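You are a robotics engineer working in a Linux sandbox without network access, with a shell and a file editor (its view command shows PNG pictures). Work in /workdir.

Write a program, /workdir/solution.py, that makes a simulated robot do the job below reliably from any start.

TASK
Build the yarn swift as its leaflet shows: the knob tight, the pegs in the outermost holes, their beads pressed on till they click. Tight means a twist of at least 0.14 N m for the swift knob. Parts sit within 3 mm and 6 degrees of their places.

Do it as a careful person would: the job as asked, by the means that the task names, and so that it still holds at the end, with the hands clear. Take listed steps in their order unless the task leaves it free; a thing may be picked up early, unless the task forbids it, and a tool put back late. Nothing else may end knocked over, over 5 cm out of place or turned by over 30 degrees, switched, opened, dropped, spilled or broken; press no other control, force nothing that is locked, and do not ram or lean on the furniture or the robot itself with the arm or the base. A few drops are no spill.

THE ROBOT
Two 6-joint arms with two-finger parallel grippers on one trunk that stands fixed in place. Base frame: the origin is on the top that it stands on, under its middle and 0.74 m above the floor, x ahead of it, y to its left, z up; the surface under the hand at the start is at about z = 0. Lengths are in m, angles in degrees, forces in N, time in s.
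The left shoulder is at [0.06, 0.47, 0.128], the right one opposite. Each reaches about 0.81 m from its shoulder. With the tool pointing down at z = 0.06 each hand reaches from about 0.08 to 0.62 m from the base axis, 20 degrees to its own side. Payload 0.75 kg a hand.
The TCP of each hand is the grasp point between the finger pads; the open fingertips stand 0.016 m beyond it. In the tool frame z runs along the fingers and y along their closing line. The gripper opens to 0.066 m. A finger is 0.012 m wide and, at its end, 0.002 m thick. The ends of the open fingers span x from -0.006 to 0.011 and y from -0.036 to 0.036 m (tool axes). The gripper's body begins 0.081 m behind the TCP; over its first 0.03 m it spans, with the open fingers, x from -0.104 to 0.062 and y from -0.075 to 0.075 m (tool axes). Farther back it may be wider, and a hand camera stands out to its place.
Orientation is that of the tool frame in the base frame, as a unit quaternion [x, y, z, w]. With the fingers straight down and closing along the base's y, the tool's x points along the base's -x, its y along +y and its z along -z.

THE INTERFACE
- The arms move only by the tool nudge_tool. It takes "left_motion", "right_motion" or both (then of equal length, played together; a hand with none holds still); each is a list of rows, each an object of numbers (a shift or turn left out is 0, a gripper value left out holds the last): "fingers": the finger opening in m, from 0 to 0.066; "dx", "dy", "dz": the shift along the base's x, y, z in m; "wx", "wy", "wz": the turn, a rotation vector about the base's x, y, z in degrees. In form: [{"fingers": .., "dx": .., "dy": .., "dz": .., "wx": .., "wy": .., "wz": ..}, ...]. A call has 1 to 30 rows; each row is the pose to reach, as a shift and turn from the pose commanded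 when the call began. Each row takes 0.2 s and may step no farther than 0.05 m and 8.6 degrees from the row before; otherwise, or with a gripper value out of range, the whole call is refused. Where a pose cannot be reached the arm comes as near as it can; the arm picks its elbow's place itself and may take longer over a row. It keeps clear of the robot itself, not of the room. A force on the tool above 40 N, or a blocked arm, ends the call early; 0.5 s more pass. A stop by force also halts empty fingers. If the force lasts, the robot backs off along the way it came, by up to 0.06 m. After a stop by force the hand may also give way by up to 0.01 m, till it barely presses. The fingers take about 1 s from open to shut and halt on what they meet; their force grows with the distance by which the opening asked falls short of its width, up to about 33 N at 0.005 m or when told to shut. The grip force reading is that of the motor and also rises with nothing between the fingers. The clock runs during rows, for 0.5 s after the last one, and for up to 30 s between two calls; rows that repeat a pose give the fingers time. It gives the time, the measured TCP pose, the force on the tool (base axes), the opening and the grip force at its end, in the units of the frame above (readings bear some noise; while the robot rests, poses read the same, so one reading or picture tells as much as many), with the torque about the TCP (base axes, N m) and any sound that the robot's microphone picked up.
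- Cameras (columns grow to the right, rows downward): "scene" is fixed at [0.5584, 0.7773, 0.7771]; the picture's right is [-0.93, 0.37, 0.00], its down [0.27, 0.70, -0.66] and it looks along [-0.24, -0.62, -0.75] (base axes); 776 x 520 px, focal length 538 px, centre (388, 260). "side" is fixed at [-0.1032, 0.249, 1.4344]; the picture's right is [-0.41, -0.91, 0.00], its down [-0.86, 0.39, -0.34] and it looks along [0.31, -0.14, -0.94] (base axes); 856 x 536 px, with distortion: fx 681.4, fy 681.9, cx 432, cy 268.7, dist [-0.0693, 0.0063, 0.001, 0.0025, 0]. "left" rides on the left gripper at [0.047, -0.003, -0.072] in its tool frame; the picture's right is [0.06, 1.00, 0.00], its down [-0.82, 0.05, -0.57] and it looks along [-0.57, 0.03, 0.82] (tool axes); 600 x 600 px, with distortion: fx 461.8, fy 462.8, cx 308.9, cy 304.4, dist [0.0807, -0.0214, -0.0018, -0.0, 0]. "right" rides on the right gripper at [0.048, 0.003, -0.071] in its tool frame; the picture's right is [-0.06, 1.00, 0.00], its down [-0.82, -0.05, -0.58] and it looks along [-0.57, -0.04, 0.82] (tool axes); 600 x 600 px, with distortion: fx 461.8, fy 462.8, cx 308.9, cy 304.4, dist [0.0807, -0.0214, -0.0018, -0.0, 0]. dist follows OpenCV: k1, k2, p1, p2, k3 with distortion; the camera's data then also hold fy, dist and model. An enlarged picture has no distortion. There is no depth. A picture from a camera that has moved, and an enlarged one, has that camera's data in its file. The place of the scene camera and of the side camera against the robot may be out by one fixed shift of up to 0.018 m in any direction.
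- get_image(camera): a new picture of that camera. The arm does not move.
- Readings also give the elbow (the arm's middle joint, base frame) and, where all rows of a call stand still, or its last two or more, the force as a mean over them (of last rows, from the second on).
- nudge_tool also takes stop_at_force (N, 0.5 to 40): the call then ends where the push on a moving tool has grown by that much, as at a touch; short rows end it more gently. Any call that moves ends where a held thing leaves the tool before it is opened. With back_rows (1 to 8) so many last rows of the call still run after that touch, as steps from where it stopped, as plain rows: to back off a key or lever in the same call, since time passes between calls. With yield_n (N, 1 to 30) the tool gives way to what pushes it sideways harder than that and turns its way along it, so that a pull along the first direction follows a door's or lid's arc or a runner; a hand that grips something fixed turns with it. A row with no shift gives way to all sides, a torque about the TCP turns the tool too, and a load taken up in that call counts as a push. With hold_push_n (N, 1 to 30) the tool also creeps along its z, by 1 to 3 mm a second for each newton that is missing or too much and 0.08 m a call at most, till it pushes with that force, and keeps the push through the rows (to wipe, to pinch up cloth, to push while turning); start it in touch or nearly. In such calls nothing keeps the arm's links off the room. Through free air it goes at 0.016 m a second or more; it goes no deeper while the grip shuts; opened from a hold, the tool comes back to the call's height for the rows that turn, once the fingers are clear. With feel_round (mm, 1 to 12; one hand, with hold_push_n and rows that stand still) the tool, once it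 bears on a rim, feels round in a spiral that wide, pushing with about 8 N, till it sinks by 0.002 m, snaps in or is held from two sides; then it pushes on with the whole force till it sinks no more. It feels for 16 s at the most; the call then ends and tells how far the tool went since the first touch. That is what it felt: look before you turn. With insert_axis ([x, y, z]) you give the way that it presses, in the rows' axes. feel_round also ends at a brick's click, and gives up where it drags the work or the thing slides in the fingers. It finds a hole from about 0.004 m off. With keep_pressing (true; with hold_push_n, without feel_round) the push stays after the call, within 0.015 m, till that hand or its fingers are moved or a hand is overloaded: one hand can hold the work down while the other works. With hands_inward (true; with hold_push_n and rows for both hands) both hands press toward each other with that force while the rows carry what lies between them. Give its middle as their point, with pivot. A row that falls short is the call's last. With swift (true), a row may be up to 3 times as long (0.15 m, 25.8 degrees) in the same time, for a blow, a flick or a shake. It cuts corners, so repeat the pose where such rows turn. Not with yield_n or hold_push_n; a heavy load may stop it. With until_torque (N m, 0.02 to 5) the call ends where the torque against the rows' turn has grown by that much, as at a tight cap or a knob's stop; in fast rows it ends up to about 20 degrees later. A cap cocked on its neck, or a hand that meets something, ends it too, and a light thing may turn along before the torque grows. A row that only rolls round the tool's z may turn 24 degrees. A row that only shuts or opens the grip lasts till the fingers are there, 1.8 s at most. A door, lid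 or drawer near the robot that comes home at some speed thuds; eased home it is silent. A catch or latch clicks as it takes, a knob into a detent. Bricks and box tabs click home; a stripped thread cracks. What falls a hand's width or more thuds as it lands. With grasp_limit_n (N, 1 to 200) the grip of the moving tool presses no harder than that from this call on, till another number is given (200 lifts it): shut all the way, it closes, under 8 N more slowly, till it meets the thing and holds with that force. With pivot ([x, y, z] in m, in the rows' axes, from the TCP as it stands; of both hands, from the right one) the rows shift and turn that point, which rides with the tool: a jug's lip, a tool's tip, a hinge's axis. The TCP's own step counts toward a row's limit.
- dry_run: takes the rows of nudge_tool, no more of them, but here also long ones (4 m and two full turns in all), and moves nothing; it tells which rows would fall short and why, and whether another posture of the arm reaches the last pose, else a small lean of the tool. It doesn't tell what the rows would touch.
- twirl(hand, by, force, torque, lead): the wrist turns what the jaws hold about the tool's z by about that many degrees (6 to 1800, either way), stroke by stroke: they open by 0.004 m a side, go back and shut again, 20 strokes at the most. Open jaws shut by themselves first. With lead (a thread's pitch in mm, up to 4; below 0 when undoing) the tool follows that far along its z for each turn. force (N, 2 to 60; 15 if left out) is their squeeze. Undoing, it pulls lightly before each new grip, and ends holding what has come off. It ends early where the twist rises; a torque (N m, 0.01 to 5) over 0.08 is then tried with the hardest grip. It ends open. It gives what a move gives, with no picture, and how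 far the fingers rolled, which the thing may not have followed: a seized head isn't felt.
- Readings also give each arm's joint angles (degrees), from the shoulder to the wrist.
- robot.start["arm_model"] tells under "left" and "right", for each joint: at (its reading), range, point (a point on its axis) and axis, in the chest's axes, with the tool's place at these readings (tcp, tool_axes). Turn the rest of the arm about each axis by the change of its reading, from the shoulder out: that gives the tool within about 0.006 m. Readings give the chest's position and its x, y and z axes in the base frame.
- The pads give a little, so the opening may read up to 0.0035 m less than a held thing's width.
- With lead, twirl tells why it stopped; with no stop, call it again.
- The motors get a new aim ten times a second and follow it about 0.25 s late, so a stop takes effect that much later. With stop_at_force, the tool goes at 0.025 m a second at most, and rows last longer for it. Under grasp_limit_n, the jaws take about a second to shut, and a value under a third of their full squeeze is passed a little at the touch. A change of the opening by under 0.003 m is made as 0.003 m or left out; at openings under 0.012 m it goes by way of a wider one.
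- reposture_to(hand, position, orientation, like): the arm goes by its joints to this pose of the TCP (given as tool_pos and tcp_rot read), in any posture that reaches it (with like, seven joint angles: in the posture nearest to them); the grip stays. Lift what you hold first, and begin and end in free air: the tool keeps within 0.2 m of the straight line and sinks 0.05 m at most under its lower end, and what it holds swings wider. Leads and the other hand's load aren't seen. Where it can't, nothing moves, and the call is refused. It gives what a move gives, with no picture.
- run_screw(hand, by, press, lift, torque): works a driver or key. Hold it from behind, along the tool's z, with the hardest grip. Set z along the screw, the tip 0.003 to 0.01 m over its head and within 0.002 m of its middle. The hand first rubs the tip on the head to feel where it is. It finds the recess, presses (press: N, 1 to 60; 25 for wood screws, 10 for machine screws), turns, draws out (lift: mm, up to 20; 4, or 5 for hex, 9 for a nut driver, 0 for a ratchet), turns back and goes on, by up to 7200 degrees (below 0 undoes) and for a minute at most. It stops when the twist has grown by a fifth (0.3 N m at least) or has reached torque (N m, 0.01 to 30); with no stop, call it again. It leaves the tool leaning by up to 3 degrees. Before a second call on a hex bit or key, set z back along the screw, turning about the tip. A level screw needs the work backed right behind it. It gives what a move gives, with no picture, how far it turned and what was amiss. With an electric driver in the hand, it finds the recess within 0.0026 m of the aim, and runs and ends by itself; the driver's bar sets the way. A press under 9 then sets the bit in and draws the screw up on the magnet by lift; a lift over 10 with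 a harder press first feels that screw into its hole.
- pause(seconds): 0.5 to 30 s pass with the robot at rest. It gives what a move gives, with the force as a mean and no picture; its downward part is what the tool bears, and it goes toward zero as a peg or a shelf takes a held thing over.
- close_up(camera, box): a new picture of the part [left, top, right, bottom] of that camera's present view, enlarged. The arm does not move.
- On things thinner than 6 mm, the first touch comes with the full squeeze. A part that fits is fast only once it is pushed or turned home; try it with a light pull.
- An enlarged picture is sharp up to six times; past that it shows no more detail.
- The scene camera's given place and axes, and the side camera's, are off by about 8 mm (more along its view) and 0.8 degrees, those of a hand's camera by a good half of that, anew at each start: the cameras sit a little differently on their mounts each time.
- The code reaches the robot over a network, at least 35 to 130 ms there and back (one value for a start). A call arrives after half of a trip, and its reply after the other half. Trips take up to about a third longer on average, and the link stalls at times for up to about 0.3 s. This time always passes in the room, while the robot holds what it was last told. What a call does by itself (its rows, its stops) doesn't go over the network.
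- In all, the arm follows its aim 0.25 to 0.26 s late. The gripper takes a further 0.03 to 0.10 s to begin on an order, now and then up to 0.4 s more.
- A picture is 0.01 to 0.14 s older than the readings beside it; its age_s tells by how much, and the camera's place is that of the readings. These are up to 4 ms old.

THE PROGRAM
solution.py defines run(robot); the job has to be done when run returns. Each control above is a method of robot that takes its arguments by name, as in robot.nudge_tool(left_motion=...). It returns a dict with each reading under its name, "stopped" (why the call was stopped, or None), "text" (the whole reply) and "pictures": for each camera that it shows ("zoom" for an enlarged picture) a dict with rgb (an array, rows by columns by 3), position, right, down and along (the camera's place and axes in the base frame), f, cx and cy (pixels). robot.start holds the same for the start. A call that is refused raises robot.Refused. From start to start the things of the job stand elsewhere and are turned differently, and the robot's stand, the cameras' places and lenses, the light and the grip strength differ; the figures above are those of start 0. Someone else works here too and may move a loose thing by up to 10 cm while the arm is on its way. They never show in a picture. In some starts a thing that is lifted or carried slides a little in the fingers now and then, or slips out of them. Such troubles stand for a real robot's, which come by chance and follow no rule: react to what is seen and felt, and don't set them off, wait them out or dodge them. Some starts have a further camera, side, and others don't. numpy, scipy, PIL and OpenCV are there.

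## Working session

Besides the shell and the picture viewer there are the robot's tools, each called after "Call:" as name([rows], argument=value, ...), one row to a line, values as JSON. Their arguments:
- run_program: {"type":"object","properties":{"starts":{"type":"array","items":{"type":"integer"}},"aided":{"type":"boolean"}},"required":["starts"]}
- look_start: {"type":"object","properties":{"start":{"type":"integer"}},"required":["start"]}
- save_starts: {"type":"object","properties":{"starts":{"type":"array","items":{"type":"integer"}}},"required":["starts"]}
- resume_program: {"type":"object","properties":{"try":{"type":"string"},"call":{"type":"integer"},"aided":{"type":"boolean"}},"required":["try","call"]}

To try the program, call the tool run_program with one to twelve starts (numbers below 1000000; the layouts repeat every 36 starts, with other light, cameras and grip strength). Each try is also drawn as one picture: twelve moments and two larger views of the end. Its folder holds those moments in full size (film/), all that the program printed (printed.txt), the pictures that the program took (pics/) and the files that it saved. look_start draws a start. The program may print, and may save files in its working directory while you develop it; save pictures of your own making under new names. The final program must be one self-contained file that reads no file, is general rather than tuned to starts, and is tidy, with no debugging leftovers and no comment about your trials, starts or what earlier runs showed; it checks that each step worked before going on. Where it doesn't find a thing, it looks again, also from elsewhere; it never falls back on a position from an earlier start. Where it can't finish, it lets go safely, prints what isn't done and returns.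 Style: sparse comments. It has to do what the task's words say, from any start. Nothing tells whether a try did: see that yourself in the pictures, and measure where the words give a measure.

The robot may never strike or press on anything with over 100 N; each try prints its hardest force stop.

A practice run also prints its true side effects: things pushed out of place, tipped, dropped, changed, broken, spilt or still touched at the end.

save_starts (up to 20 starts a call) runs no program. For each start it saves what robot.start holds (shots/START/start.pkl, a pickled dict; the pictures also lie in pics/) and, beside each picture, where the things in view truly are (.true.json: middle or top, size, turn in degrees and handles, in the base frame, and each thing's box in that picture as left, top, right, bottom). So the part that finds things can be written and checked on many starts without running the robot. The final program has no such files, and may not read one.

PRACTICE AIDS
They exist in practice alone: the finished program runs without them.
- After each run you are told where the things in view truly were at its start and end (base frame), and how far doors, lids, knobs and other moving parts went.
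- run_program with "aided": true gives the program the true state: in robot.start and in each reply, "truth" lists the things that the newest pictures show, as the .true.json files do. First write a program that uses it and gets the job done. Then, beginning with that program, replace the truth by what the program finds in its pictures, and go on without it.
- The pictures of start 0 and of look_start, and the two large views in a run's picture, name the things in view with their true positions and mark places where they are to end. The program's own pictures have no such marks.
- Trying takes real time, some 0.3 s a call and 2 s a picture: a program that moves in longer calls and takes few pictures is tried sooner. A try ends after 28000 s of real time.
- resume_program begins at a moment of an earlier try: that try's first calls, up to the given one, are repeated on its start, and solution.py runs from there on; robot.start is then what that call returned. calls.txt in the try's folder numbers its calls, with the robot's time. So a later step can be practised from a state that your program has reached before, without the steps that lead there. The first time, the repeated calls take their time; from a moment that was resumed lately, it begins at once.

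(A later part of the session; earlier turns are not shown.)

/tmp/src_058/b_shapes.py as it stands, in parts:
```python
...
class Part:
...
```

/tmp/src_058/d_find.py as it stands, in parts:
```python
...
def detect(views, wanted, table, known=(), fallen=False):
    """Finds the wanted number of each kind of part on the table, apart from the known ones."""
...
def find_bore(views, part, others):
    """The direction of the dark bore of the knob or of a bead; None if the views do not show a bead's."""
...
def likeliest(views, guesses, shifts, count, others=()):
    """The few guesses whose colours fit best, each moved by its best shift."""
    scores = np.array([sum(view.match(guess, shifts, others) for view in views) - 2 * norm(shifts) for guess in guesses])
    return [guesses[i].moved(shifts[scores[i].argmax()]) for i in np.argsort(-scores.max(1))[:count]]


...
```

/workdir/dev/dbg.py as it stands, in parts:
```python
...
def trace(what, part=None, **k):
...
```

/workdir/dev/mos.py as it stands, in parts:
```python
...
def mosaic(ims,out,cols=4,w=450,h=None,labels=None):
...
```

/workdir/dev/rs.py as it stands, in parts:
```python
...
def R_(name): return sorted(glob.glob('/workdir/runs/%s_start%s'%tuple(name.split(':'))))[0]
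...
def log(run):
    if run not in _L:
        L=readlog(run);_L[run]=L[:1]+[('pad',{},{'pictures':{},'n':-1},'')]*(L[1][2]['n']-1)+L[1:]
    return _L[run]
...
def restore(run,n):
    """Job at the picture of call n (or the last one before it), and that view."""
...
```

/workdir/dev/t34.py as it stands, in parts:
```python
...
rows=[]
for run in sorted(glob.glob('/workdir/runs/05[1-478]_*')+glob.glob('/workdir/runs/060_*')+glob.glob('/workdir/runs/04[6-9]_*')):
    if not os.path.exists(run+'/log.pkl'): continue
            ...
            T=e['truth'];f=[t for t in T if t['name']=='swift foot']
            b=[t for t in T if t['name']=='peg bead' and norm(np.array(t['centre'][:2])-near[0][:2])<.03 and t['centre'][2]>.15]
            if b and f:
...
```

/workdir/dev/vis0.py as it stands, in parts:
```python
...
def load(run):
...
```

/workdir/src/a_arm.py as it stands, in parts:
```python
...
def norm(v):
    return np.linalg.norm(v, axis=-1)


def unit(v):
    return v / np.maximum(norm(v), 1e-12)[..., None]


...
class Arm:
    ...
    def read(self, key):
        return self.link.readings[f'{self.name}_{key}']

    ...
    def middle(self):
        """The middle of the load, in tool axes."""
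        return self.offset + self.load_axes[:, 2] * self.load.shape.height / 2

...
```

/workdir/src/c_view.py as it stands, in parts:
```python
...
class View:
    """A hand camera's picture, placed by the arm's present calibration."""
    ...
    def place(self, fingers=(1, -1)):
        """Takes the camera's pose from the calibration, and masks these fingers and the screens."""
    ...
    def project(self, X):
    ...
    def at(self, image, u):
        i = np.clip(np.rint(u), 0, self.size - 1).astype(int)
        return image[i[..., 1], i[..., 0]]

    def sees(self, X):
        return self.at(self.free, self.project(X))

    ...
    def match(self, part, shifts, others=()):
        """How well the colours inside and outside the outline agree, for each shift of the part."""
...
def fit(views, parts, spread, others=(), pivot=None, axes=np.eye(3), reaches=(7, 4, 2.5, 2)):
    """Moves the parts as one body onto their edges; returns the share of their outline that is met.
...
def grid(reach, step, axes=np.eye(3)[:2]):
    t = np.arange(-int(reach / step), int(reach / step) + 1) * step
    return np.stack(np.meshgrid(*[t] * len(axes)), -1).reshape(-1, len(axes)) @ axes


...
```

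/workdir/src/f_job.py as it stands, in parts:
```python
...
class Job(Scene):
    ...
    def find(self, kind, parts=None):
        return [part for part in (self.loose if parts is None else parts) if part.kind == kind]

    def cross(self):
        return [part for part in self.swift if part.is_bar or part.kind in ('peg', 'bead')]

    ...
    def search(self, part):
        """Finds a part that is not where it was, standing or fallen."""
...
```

View /workdir/view/m.png

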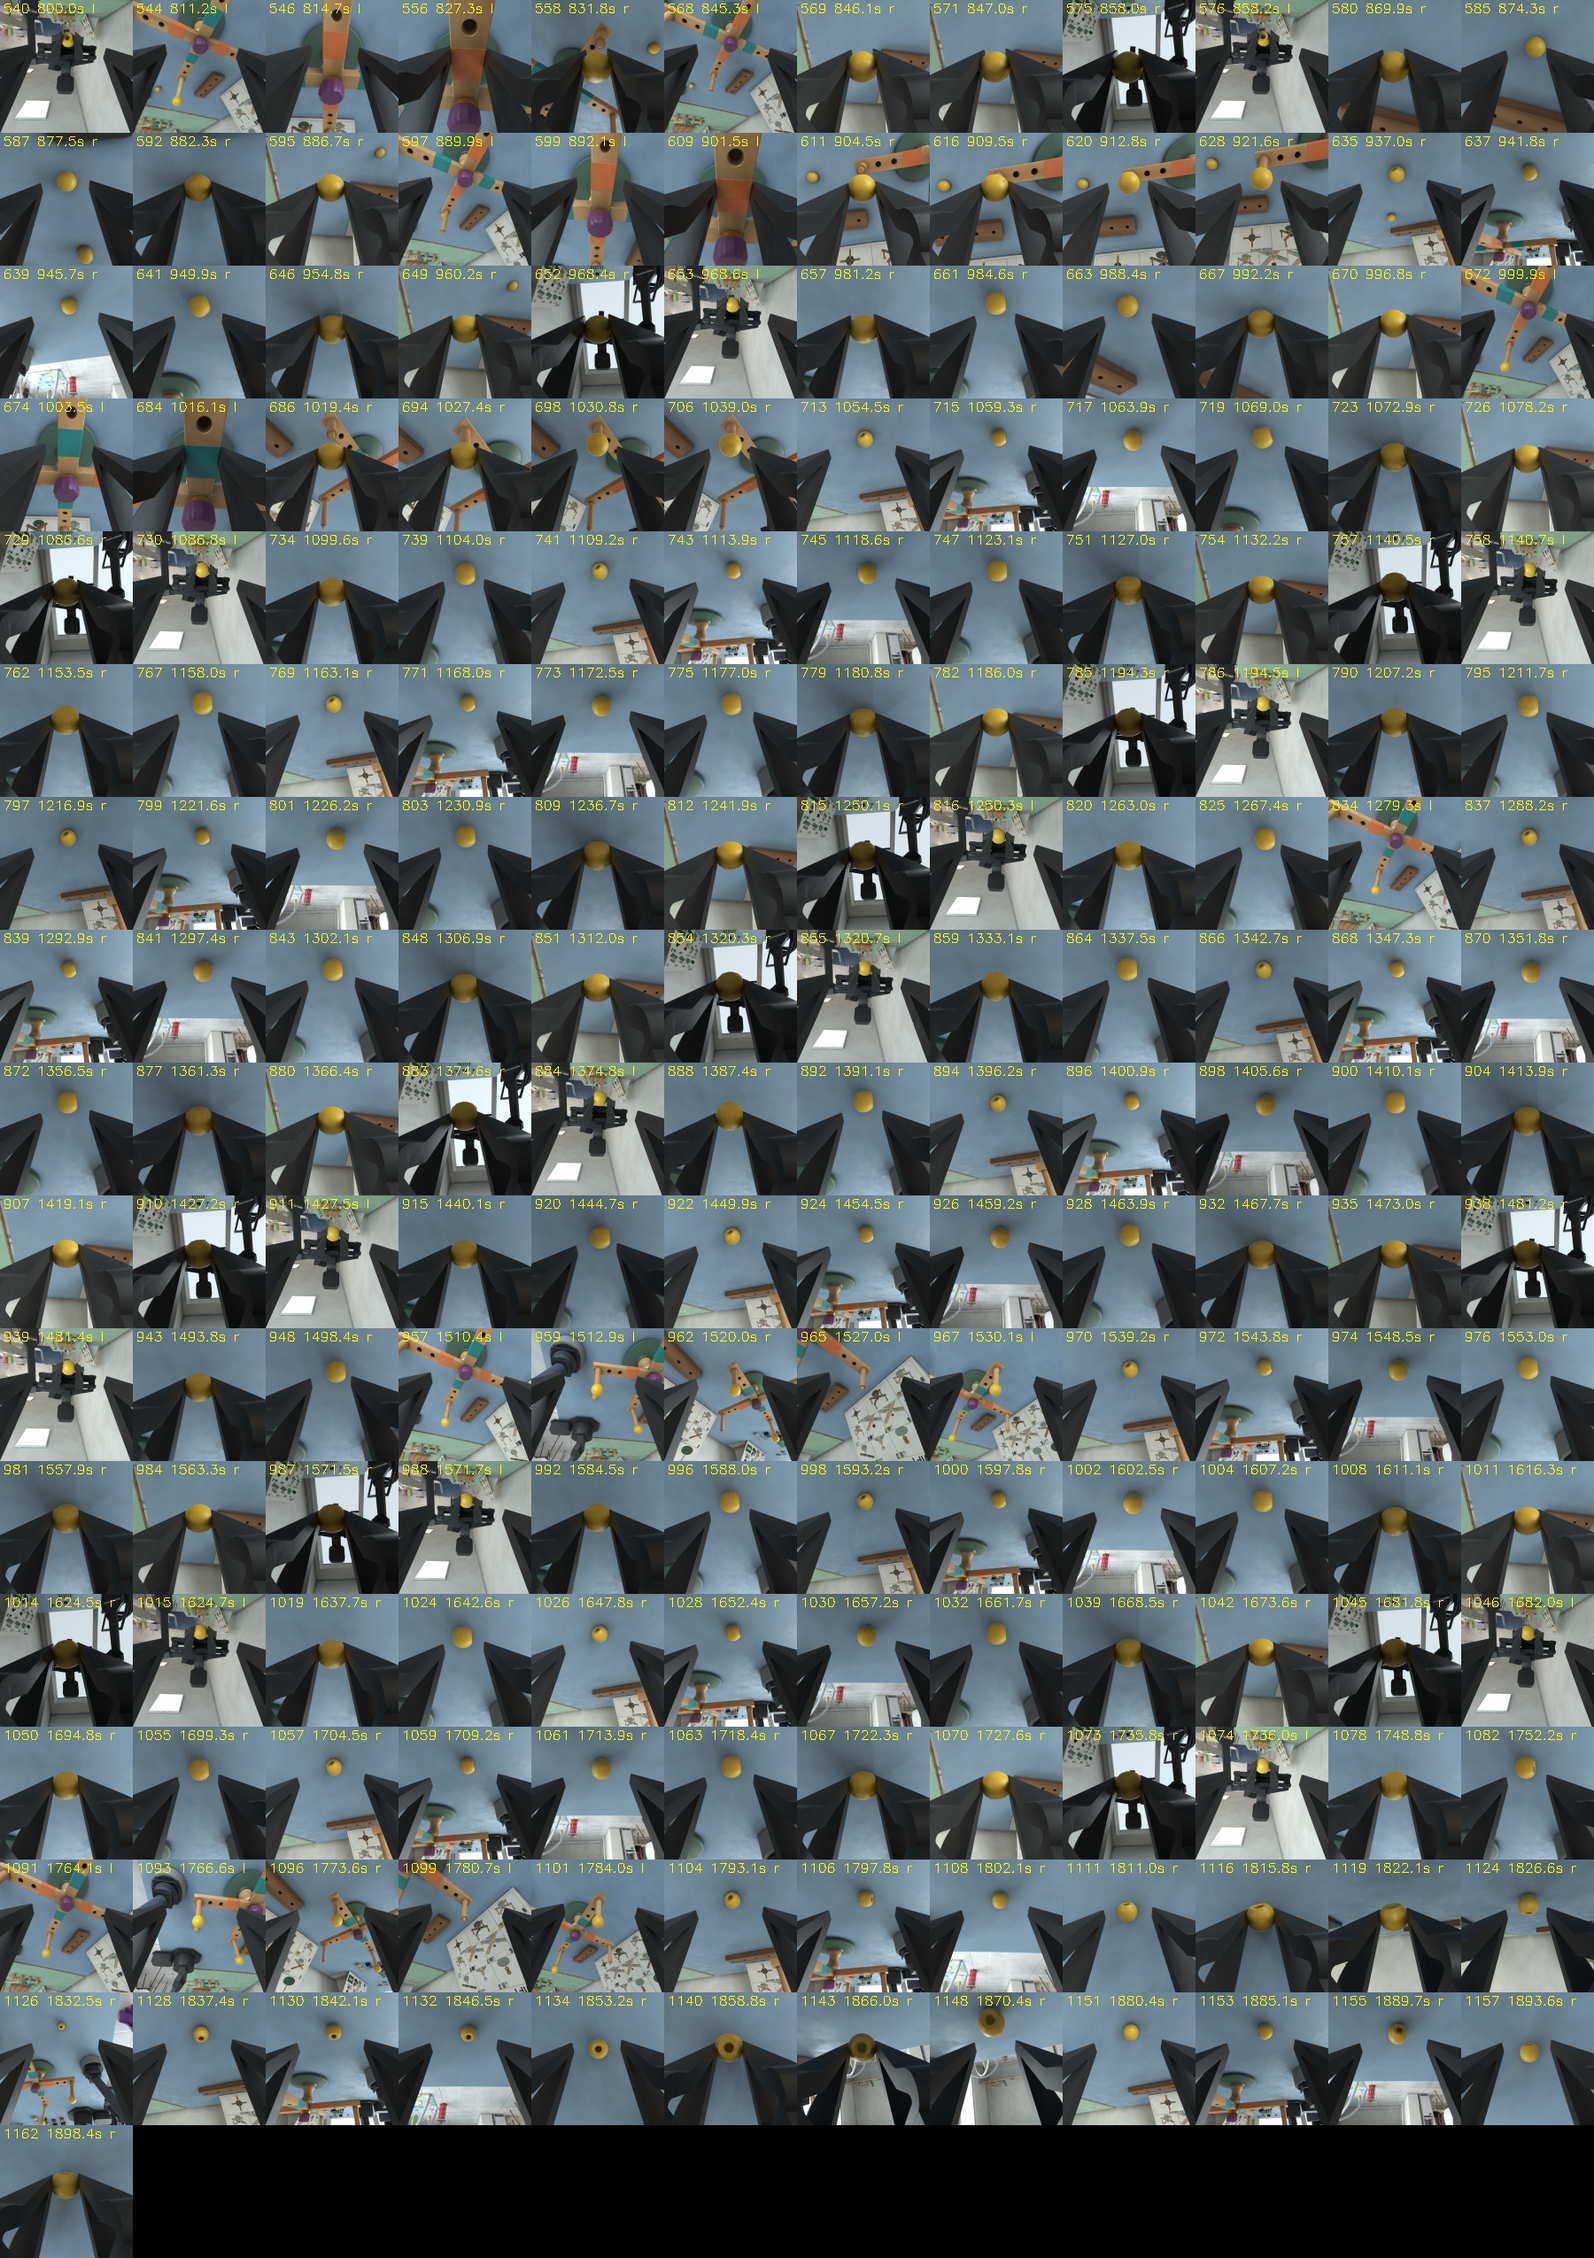

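```bash
cd /workdir/dev; cat > t35.py <<'EOF'
from rs import *
import json,off
off.trace=lambda *a,**k:print('   ',a[0],{n:np.round(v*(1000 if n=='way' else 1),2) for n,v in k.items()})
L=log(R_('060:124'));last=[l[2]['n'] for l in L[1:] if l[2]['pictures']][-1]
J,_=restore(R_('060:124'),last)
run='/workdir/runs/059_start124'
calls=[l.split() for l in open(run+'/calls.txt') if 'get_image' in l]
fs=sorted((f for f in glob.glob(run+'/pics/*.png') if not f.split('/')[-1].startswith('000_')),key=lambda f:int(f.split('/')[-1].split('_')[0]));fs=fs[len(fs)-len(calls):]
F={int(c[0]):f for c,f in zip(calls,fs)}
def V(n):
    f=F[n];pic=json.load(open(f[:-3]+'json'));pic['rgb']=cv2.imread(f)[:,:,::-1].copy();arm=[a for a in J.arms if a.name==f.split('_')[-1][:-4]][0]
    v=View(arm,pic);v.gap=.066;v.place();return v
GROUPS=[(635,637,639),(713,715,717),(741,743,745),(769,771,773),(837,839,841),(970,972,974),(1104,1106,1108),(1128,1130,1132),(1151,1153,1155)]
def groups():
    for g in GROUPS:
        vs=[V(n) for n in g];b=detect(vs,{'bead':1},J.table,J.swift[:7])[0];yield g,vs,b
if __name__=='__main__':
    ims=[];lab=[]
    for g,vs,b in groups():
        print(g,b.p,round(b.score,2),[round(fit([v],[copy(b)],[.004,.004,.004,0,0,0],(),reaches=(6,4,3,2)),2) for v in vs]);find_bore(vs,b,[])
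        for n,v in zip(g,vs):
            u=v.project(b.middle()).astype(int);ims.append(cv2.resize(v.rgb[max(u[1]-50,0):u[1]+50,u[0]-50:u[0]+50,::-1],(200,200)));lab.append(str(n))
    mosaic(ims,'/workdir/view/m.png',9,200,200,lab)
EOF
python3 t35.py; grep -h " found bead" ../runs/0[45][0-9]_*/trace.txt ../runs/060*/trace.txt | python3 -c "
import sys,re,numpy as np
T=[];Fa=[]
for l in sys.stdin:
    m=re.search(r'err\[([^\]]*)\].*scores=\[([^\]]*)\]',l)
    if m:(T if np.linalg.norm(eval(m[1]))<15 else Fa).append(round(max(eval('['+m[2]+']'))))
print(sorted(T));print(sorted(Fa))"
```

```text
(635, 637, 639) [ 0.2526 -0.2744  0.    ] 0.94 [np.float64(0.95), 0, 0]
    bore {'score': np.float64(0.0), 'way': array([ 0.19, -0.2 ,  0.96])}
[58, 70, 71, 72, 76, 78, 82, 87, 87, 89, 89, 89, 90, 90, 90, 91, 91, 91, 92, 93, 93, 93, 94, 94, 95, 95, 96, 96, 96, 96, 96, 96, 97, 97, 98, 98, 98, 99, 99, 99, 99, 99, 99, 99, 99, 100, 100, 100, 100, 100, 100]
[18, 26, 28, 32, 39, 44, 51]Traceback (most recent call last):
  File "/workdir/dev/t35.py", line 22, in <module>
    u=v.project(b.middle()).astype(int);ims.append(cv2.resize(v.rgb[max(u[1]-50,0):u[1]+50,u[0]-50:u[0]+50,::-1],(200,200)));lab.append(str(n))
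                                                   ~~~~~~~~~~^^^^^^^^^^^^^^^^^^^^^^^^^^^^^^^^^^^^^^^^^^^^^^^^^^^^^^^^^^^^^^
cv2.error: OpenCV(4.12.0) /io/opencv/modules/imgproc/src/resize.cpp:4208: error: (-215:Assertion failed) !ssize.empty() in function 'resize'
```

View /workdir/view/m.png

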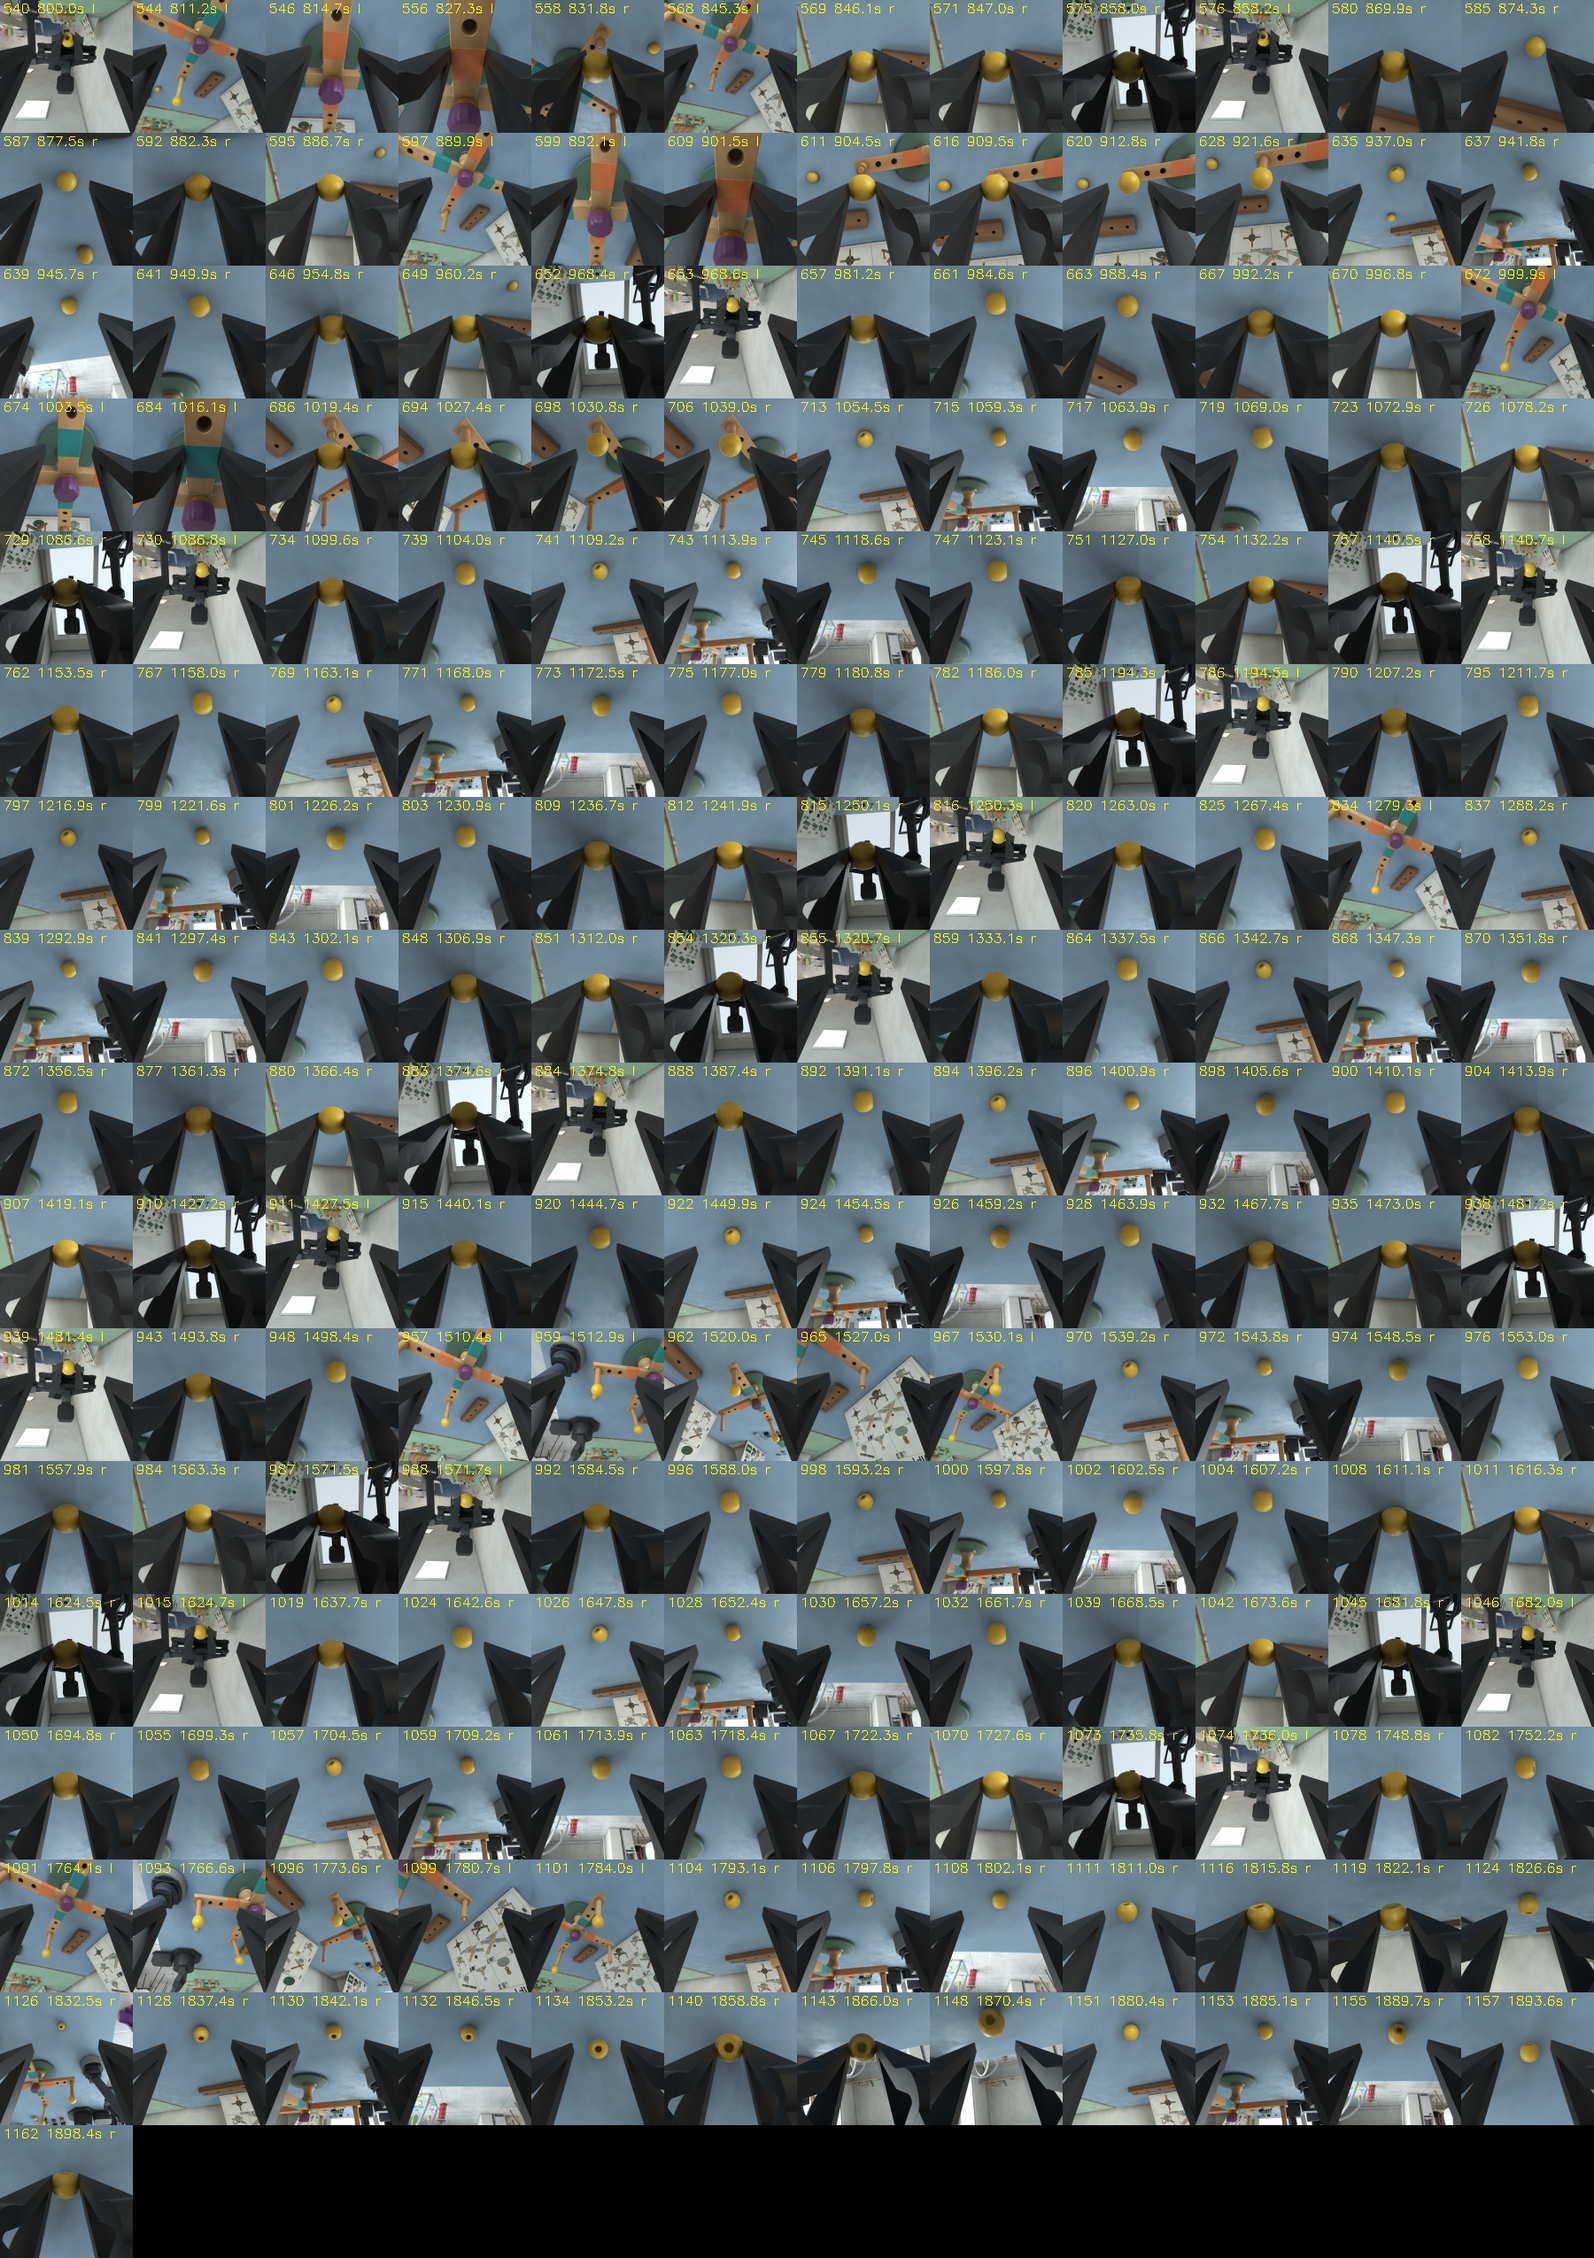

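```bash
cd /workdir/dev; sed -i 's/GROUPS=\[(635,637,639),/GROUPS=[/' t35.py; python3 t35.py 2>&1 | sed 's/np.float64//g' && echo ok
```

```text
(713, 715, 717) [ 0.1001 -0.1874  0.    ] 0.44 [(0.88), (0.84), (0.9)]
    bore {'score': (0.0), 'way': array([ 0.74,  0.54, -0.4 ])}
(741, 743, 745) [ 0.1001 -0.1806  0.    ] 0.45 [(0.91), (0.84), (0.93)]
    bore {'score': (0.0), 'way': array([ 0.74,  0.54, -0.4 ])}
(769, 771, 773) [ 0.1002 -0.1799  0.    ] 0.47 [(0.91), (0.81), (0.9)]
    bore {'score': (0.0), 'way': array([ 0.74,  0.54, -0.4 ])}
(837, 839, 841) [ 0.0996 -0.1784  0.    ] 0.48 [(0.94), (0.81), (0.88)]
    bore {'score': (0.0), 'way': array([ 0.74,  0.54, -0.4 ])}
(970, 972, 974) [ 0.0995 -0.1784  0.    ] 0.43 [(0.94), (0.81), (0.88)]
    bore {'score': (0.0), 'way': array([ 0.74,  0.54, -0.4 ])}
(1104, 1106, 1108) [ 0.1008 -0.1788  0.    ] 0.5 [(0.91), (0.78), (1.0)]
    bore {'score': (0.35), 'way': array([-0.92,  0.1 ,  0.37])}
(1128, 1130, 1132) [ 0.1082 -0.1963  0.    ] 0.52 [(1.0), (1.0), (1.0)]
    bore {'score': (0.7), 'way': array([ 0.1 , -0.03,  0.99])}
(1151, 1153, 1155) [ 0.1016 -0.1974  0.    ] 0.53 [(1.0), (0.84), (0.9)]
    bore {'score': (0.34), 'way': array([ 0.92, -0.1 ,  0.38])}
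ok
```

View /workdir/view/m.png

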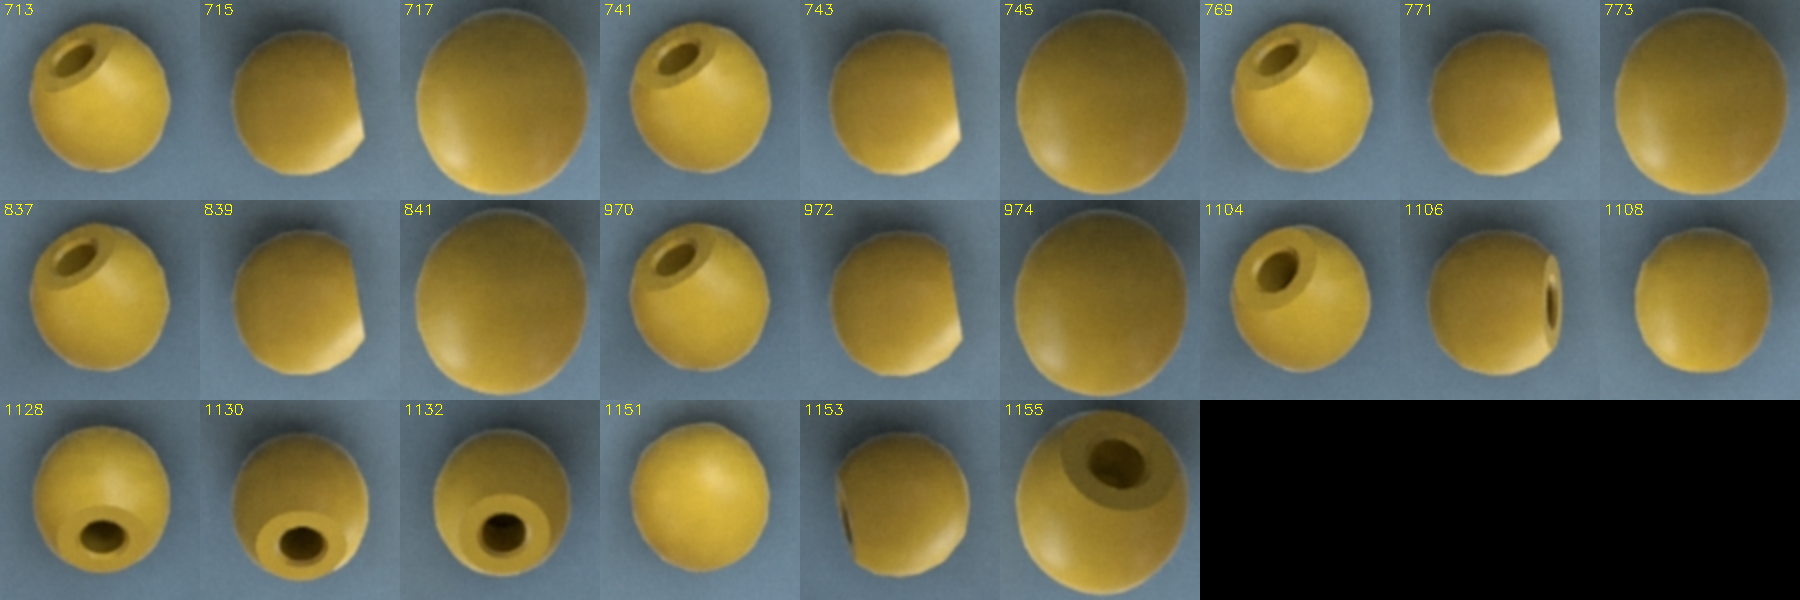

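```bash
cd /workdir/dev; cat > t36.py <<'EOF'
from t35 import *
import re,rs
off.trace=lambda *a,**k:None
ways=unit(np.random.default_rng(0).normal(size=(4000,3)));across=unit(np.cross(ways,[.3,.9,.1]))
around=np.array([np.cos(a)*across+np.sin(a)*np.cross(ways,across) for a in np.arange(12)*np.pi/6])
SETS=[(.012,.0028,.006,75,.35),(.0108,.0028,.006,75,.35),(.0108,.002,.006,75,.35),(.0105,.002,.0055,75,.3),(.010,.002,.0055,75,.3),(.010,.0022,.006,60,.3)]
def sc(views,part):
    out=np.zeros((len(SETS),len(ways)))
    for view in views:
        seen=copy(part)
        if fit([view],[seen],[.004,.004,.004,0,0,0],(),reaches=(6,4,3,2))<.25: continue
        light=np.log(cv2.GaussianBlur(view.rgb.max(2),(0,0),1)+10.)
        for k,(d,ri,ro,pc,fa) in enumerate(SETS):
            c=seen.middle()+ways*d
            inner,outer=(view.at(light,view.project(X)) for X in (c+ri*around,c+ro*around))
            dark=np.percentile(outer,25,axis=0)-np.percentile(inner,pc,axis=0)
            out[k]+=(np.maximum(dark,0)-.15)*((unit(view.p-c)*ways).sum(1)>fa)*view.sees(c)
    W=[unit((np.maximum(s-.7*s.max(),0)*(ways@ways[s.argmax()]>.9))@ways) for s in out]
    return out.max(1),np.array(W)
f=lambda a:' '.join('%5.2f'%x for x in a)
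for g,vs,b in groups():
    s,W=sc(vs,b);print(g[0],f(s),W[2].round(2))
neg=[];pos=[]
for run in sorted(glob.glob('/workdir/runs/05[1-478]_*')+glob.glob('/workdir/runs/060_*')):
    T=open(run+'/trace.txt').read().split('\n');k=0
    for l in T:
        m=re.match(r'(\d+) \d+s bore bead (\[.*?\])',l)
        if m:
            n=int(m[1]);Lg=log(run);stack=Lg[n][2]['stack']
            if 'show' in stack:
                J2,v=restore(run,n);v.screens=();v.place();vs=[v]
            else: vs=[restore(run,e[2]['n'])[1] for e in [e for e in Lg[1:n+1] if e[2]['pictures']][-3:]]
            b=Part('bead',eval(m[2]));b.p/=1000
            if 'show' in stack:
                b=[a.load for a in J2.arms if a.load][0];b=likeliest([v],[b],grid(.024,.002,v.R.T[:2]),1)[0]
            else:
                J2=restore(run,n)[0];b=min(J2.find('bead'),key=lambda p:norm(p.p-b.p))
            s,W=sc(vs,b);t=min([t for t in vs[-1].truth if t['name']=='peg bead'],key=lambda t:norm(t['centre']-b.middle()),default={'tilt':-1})
            print(run[-12:],n,'show' if 'show' in stack else 'exam',f(s),'| true',t['tilt'],'est',np.degrees(np.arccos(-W[:,2])).round().astype(int))
        m=re.match(r'(\d+) \d+s confirm bead .* tilt0/0.0 score=(0.9|1.0)',l)
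        if m and k<2:
            k+=1;J2,v=restore(run,int(m[1]));b=min(J2.find('bead'),key=lambda p:norm(p.p-v.p));neg.append(sc([v],b)[0])
    rs._L.clear()
print('neg',len(neg),f(np.max(neg,0)),'|',f(np.percentile(neg,90,axis=0)))
EOF
time python3 t36.py
```

```text
713  0.00  0.02  0.17  0.21  0.22  0.24 [-0.99  0.09  0.07]
741  0.00  0.11  0.27  0.28  0.30  0.33 [-0.98  0.18  0.08]
769  0.00  0.11  0.26  0.29  0.31  0.32 [-0.99  0.16  0.06]
837  0.00  0.11  0.21  0.25  0.25  0.27 [-0.99  0.11  0.06]
970  0.00  0.07  0.23  0.27  0.28  0.30 [-0.99  0.14  0.07]
1104  0.35  0.36  0.49  0.51  0.49  0.52 [-0.95  0.11  0.28]
1128  0.70  1.70  2.25  2.25  2.42  2.61 [-0.04  0.    1.  ]
1151  0.34  0.34  0.40  0.40  0.40  0.42 [ 0.93 -0.13  0.34]
/051_start86 606 show  0.01  0.12  0.24  0.35  0.36  0.36 | true 77 est [72 81 79 78 79 80]
/051_start86 672 exam  0.00  0.00  0.00  0.00  0.00  0.00 | true 0 est [90 90 90 90 90 90]
/051_start86 688 show  0.72  0.73  1.07  1.04  1.03  1.07 | true 70 est [76 73 79 78 78 77]
/052_start69 671 show  0.49  0.50  0.52  0.50  0.50  0.54 | true 69 est [73 71 72 71 70 70]
/052_start69 707 show  0.47  0.45  0.49  0.47  0.47  0.50 | true 69 est [74 71 72 72 71 71]
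/052_start69 815 exam  0.68  0.66  0.82  0.70  0.70  0.77 | true 126 est [129 128 129 129 128 129]
/052_start69 836 exam  0.00  0.20  0.31  0.33  0.39  0.39 | true 87 est [90 95 94 93 90 89]
/052_start69 850 show  0.00  0.00  0.00  0.00  0.00  0.00 | true 91 est [90 90 90 90 90 90]
/052_start69 864 exam  0.00  0.02  0.21  0.23  0.27  0.27 | true 87 est [90 93 98 95 91 91]
/052_start69 877 show  0.00  0.00  0.00  0.00  0.00  0.00 | true 89 est [90 90 90 90 90 90]
/052_start69 892 exam  0.00  0.00  0.19  0.22  0.23  0.28 | true 87 est [90 90 98 93 91 90]
/052_start69 902 exam  0.00  0.01  0.16  0.21  0.21  0.25 | true 87 est [90 93 96 94 91 90]
/052_start69 915 show  0.00  0.00  0.00  0.00  0.00  0.00 | true 85 est [90 90 90 90 90 90]
/052_start69 930 exam  0.44  0.45  0.59  0.66  0.54  0.64 | true 103 est [114 109 110 109 106 107]
/052_start69 952 exam  0.62  1.77  2.26  2.30  2.42  2.57 | true 180 est [175 178 177 178 178 177]
/052_start69 972 exam  0.47  0.50  0.62  0.58  0.59  0.61 | true 103 est [112 108 111 109 107 108]
/052_start69 997 exam  0.00  0.00  0.00  0.00  0.00  0.00 | true 0 est [90 90 90 90 90 90]
/052_start69 1013 show  0.51  0.51  0.55  0.52  0.52  0.56 | true 73 est [78 76 77 76 75 76]
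/052_start69 1049 show  0.35  0.37  0.40  0.37  0.38  0.41 | true 74 est [78 76 78 75 75 75]
/052_start74 719 exam  0.23  0.33  0.49  0.51  0.52  0.53 | true 103 est [113 110 112 110 109 108]
/052_start74 740 exam  0.47  0.49  0.75  0.76  0.76  0.77 | true 103 est [112 110 111 111 108 108]
/052_start74 764 exam  0.79  1.60  2.11  2.09  2.25  2.42 | true 154 est [151 154 154 154 153 153]
/052_start74 785 exam  0.00  0.00  0.00  0.04  0.12  0.12 | true 76 est [90 90 90 79 75 76]
/052_start74 798 show  0.18  0.14  0.32  0.25  0.18  0.24 | true 115 est [113 114 116 118 116 119]
/052_start74 813 exam  0.00  0.00  0.10  0.14  0.18  0.21 | true 76 est [90 90 81 78 75 75]
/052_start74 827 show  0.16  0.03  0.22  0.09  0.12  0.11 | true 115 est [113 113 117 117 116 123]
/052_start74 842 exam  0.00  0.00  0.01  0.11  0.14  0.15 | true 76 est [90 90 84 79 75 76]
/052_start74 856 show  0.21  0.06  0.37  0.37  0.27  0.37 | true 112 est [109 115 116 117 114 118]
/052_start74 877 exam  0.42  0.48  0.59  0.60  0.60  0.61 | true 103 est [112 110 109 107 106 106]
/052_start74 900 exam  0.49  1.65  2.12  2.20  2.33  2.45 | true 180 est [176 178 178 178 178 177]
/052_start74 921 exam  0.43  0.48  0.57  0.55  0.57  0.56 | true 103 est [112 108 110 109 107 107]
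/052_start74 944 exam  0.00  0.00  0.00  0.00  0.00  0.00 | true 0 est [90 90 90 90 90 90]
/052_start74 957 show  0.71  0.67  1.13  1.08  1.08  1.15 | true 70 est [77 75 78 77 76 77]
/052_start88 714 exam  0.00  0.00  0.00  0.00  0.00  0.00 | true 0 est [90 90 90 90 90 90]
/052_start88 728 show  0.65  0.63  0.79  0.74  0.73  0.80 | true 70 est [73 70 73 72 71 71]
/052_start89 754 exam  0.00  0.00  0.00  0.00  0.00  0.00 | true 0 est [90 90 90 90 90 90]
/052_start89 768 show  0.50  0.50  0.53  0.51  0.51  0.55 | true 71 est [75 72 74 73 72 72]
/052_start90 704 exam  0.00  0.00  0.00  0.00  0.00  0.00 | true 0 est [90 90 90 90 90 90]
/052_start90 717 show  0.50  0.55  0.61  0.58  0.57  0.68 | true 61 est [65 62 63 63 61 61]
/052_start91 780 show  0.63  0.63  0.63  0.59  0.59  0.65 | true 85 est [86 86 85 85 85 85]
/052_start91 872 show  0.58  0.58  0.61  0.57  0.57  0.63 | true 85 est [86 85 85 86 85 85]
/052_start91 966 show  0.62  0.61  0.62  0.59  0.59  0.64 | true 85 est [86 85 85 85 85 85]
/052_start91 1031 exam  0.57  1.06  1.37  1.37  1.41  1.46 | true 126 est [129 128 130 128 127 128]
/052_start91 1053 exam  0.00  0.00  0.11  0.18  0.25  0.28 | true 76 est [90 90 85 78 75 75]
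/052_start91 1088 exam  0.68  1.24  1.53  1.48  1.51  1.69 | true 126 est [132 129 131 131 129 129]
/052_start91 1110 exam  0.00  0.00  0.00  0.00  0.00  0.00 | true 55 est [90 90 90 90 90 90]
/052_start91 1124 show  0.00  0.00  0.00  0.00  0.00  0.00 | true 90 est [90 90 90 90 90 90]
/052_start91 1138 exam  0.36  0.35  0.43  0.43  0.43  0.44 | true 103 est [114 109 112 111 109 110]
/052_start91 1161 exam  0.00  0.00  0.00  0.00  0.00  0.00 | true 0 est [90 90 90 90 90 90]
/052_start91 1174 show  0.60  0.61  0.69  0.67  0.64  0.72 | true 70 est [75 73 75 74 73 74]
/053_start93 607 exam  0.00  0.00  0.00  0.00  0.00  0.00 | true 0 est [90 90 90 90 90 90]
/053_start93 623 show  0.72  0.73  0.79  0.76  0.76  0.80 | true 100 est [96 97 98 98 99 99]
/053_start94 470 show  0.38  0.38  0.38  0.34  0.34  0.40 | true 83 est [85 84 84 84 84 83]
/053_start94 554 show  0.38  0.37  0.38  0.35  0.34  0.40 | true 83 est [84 83 83 84 84 83]
/054_start97 510 exam  0.00  0.00  0.00  0.00  0.00  0.00 | true 0 est [90 90 90 90 90 90]
/054_start97 524 show  0.69  0.74  1.17  1.22  1.24  1.26 | true 69 est [76 75 77 76 76 76]
057_start115 707 show  0.72  0.76  1.25  1.22  1.24  1.27 | true 70 est [76 75 77 76 76 76]
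057_start116 569 show  0.27  0.34  0.48  0.48  0.47  0.49 | true 70 est [76 76 76 75 74 73]
057_start116 662 show  0.24  0.28  0.43  0.42  0.45  0.44 | true 71 est [74 74 77 75 75 73]
057_start116 758 show  0.33  0.33  0.46  0.48  0.48  0.51 | true 71 est [75 74 76 74 73 73]
057_start116 851 show  0.25  0.27  0.41  0.44  0.43  0.46 | true 71 est [74 72 76 74 74 74]
057_start116 895 show  0.42  0.43  0.68  0.65  0.63  0.67 | true 71 est [78 74 79 79 78 77]
057_start117 454 exam  0.00  0.00  0.00  0.00  0.00  0.00 | true 0 est [90 90 90 90 90 90]
057_start117 468 show  0.66  0.72  1.20  1.14  1.14  1.22 | true 70 est [76 75 76 76 75 75]
057_start117 664 show  0.64  0.62  1.09  1.13  1.14  1.26 | true 72 est [76 75 77 76 76 76]
058_start116 540 show  0.69  0.70  0.97  0.93  0.88  0.96 | true 73 est [78 77 80 78 78 78]
060_start124 553 show  0.00  0.00  0.00  0.00  0.00  0.00 | true 77 est [90 90 90 90 90 79]
060_start124 658 show  0.68  0.67  0.97  0.84  0.78  0.92 | true 70 est [72 70 75 72 72 72]
060_start124 701 show  0.69  0.73  0.89  0.79  0.79  0.90 | true 70 est [73 71 72 71 70 70]
060_start124 828 exam  0.00  0.00  0.00  0.00  0.00  0.00 | true 0 est [90 90 90 90 90 90]
060_start124 842 show  0.68  0.72  1.06  0.96  0.96  1.09 | true 70 est [72 70 74 72 72 72]
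neg 67  0.00  0.00  0.00  0.00  0.00  0.00 |  0.00  0.00  0.00  0.00  0.00  0.00
real	0m31.960s
user	0m33.482s
sys	0m0.776s
```

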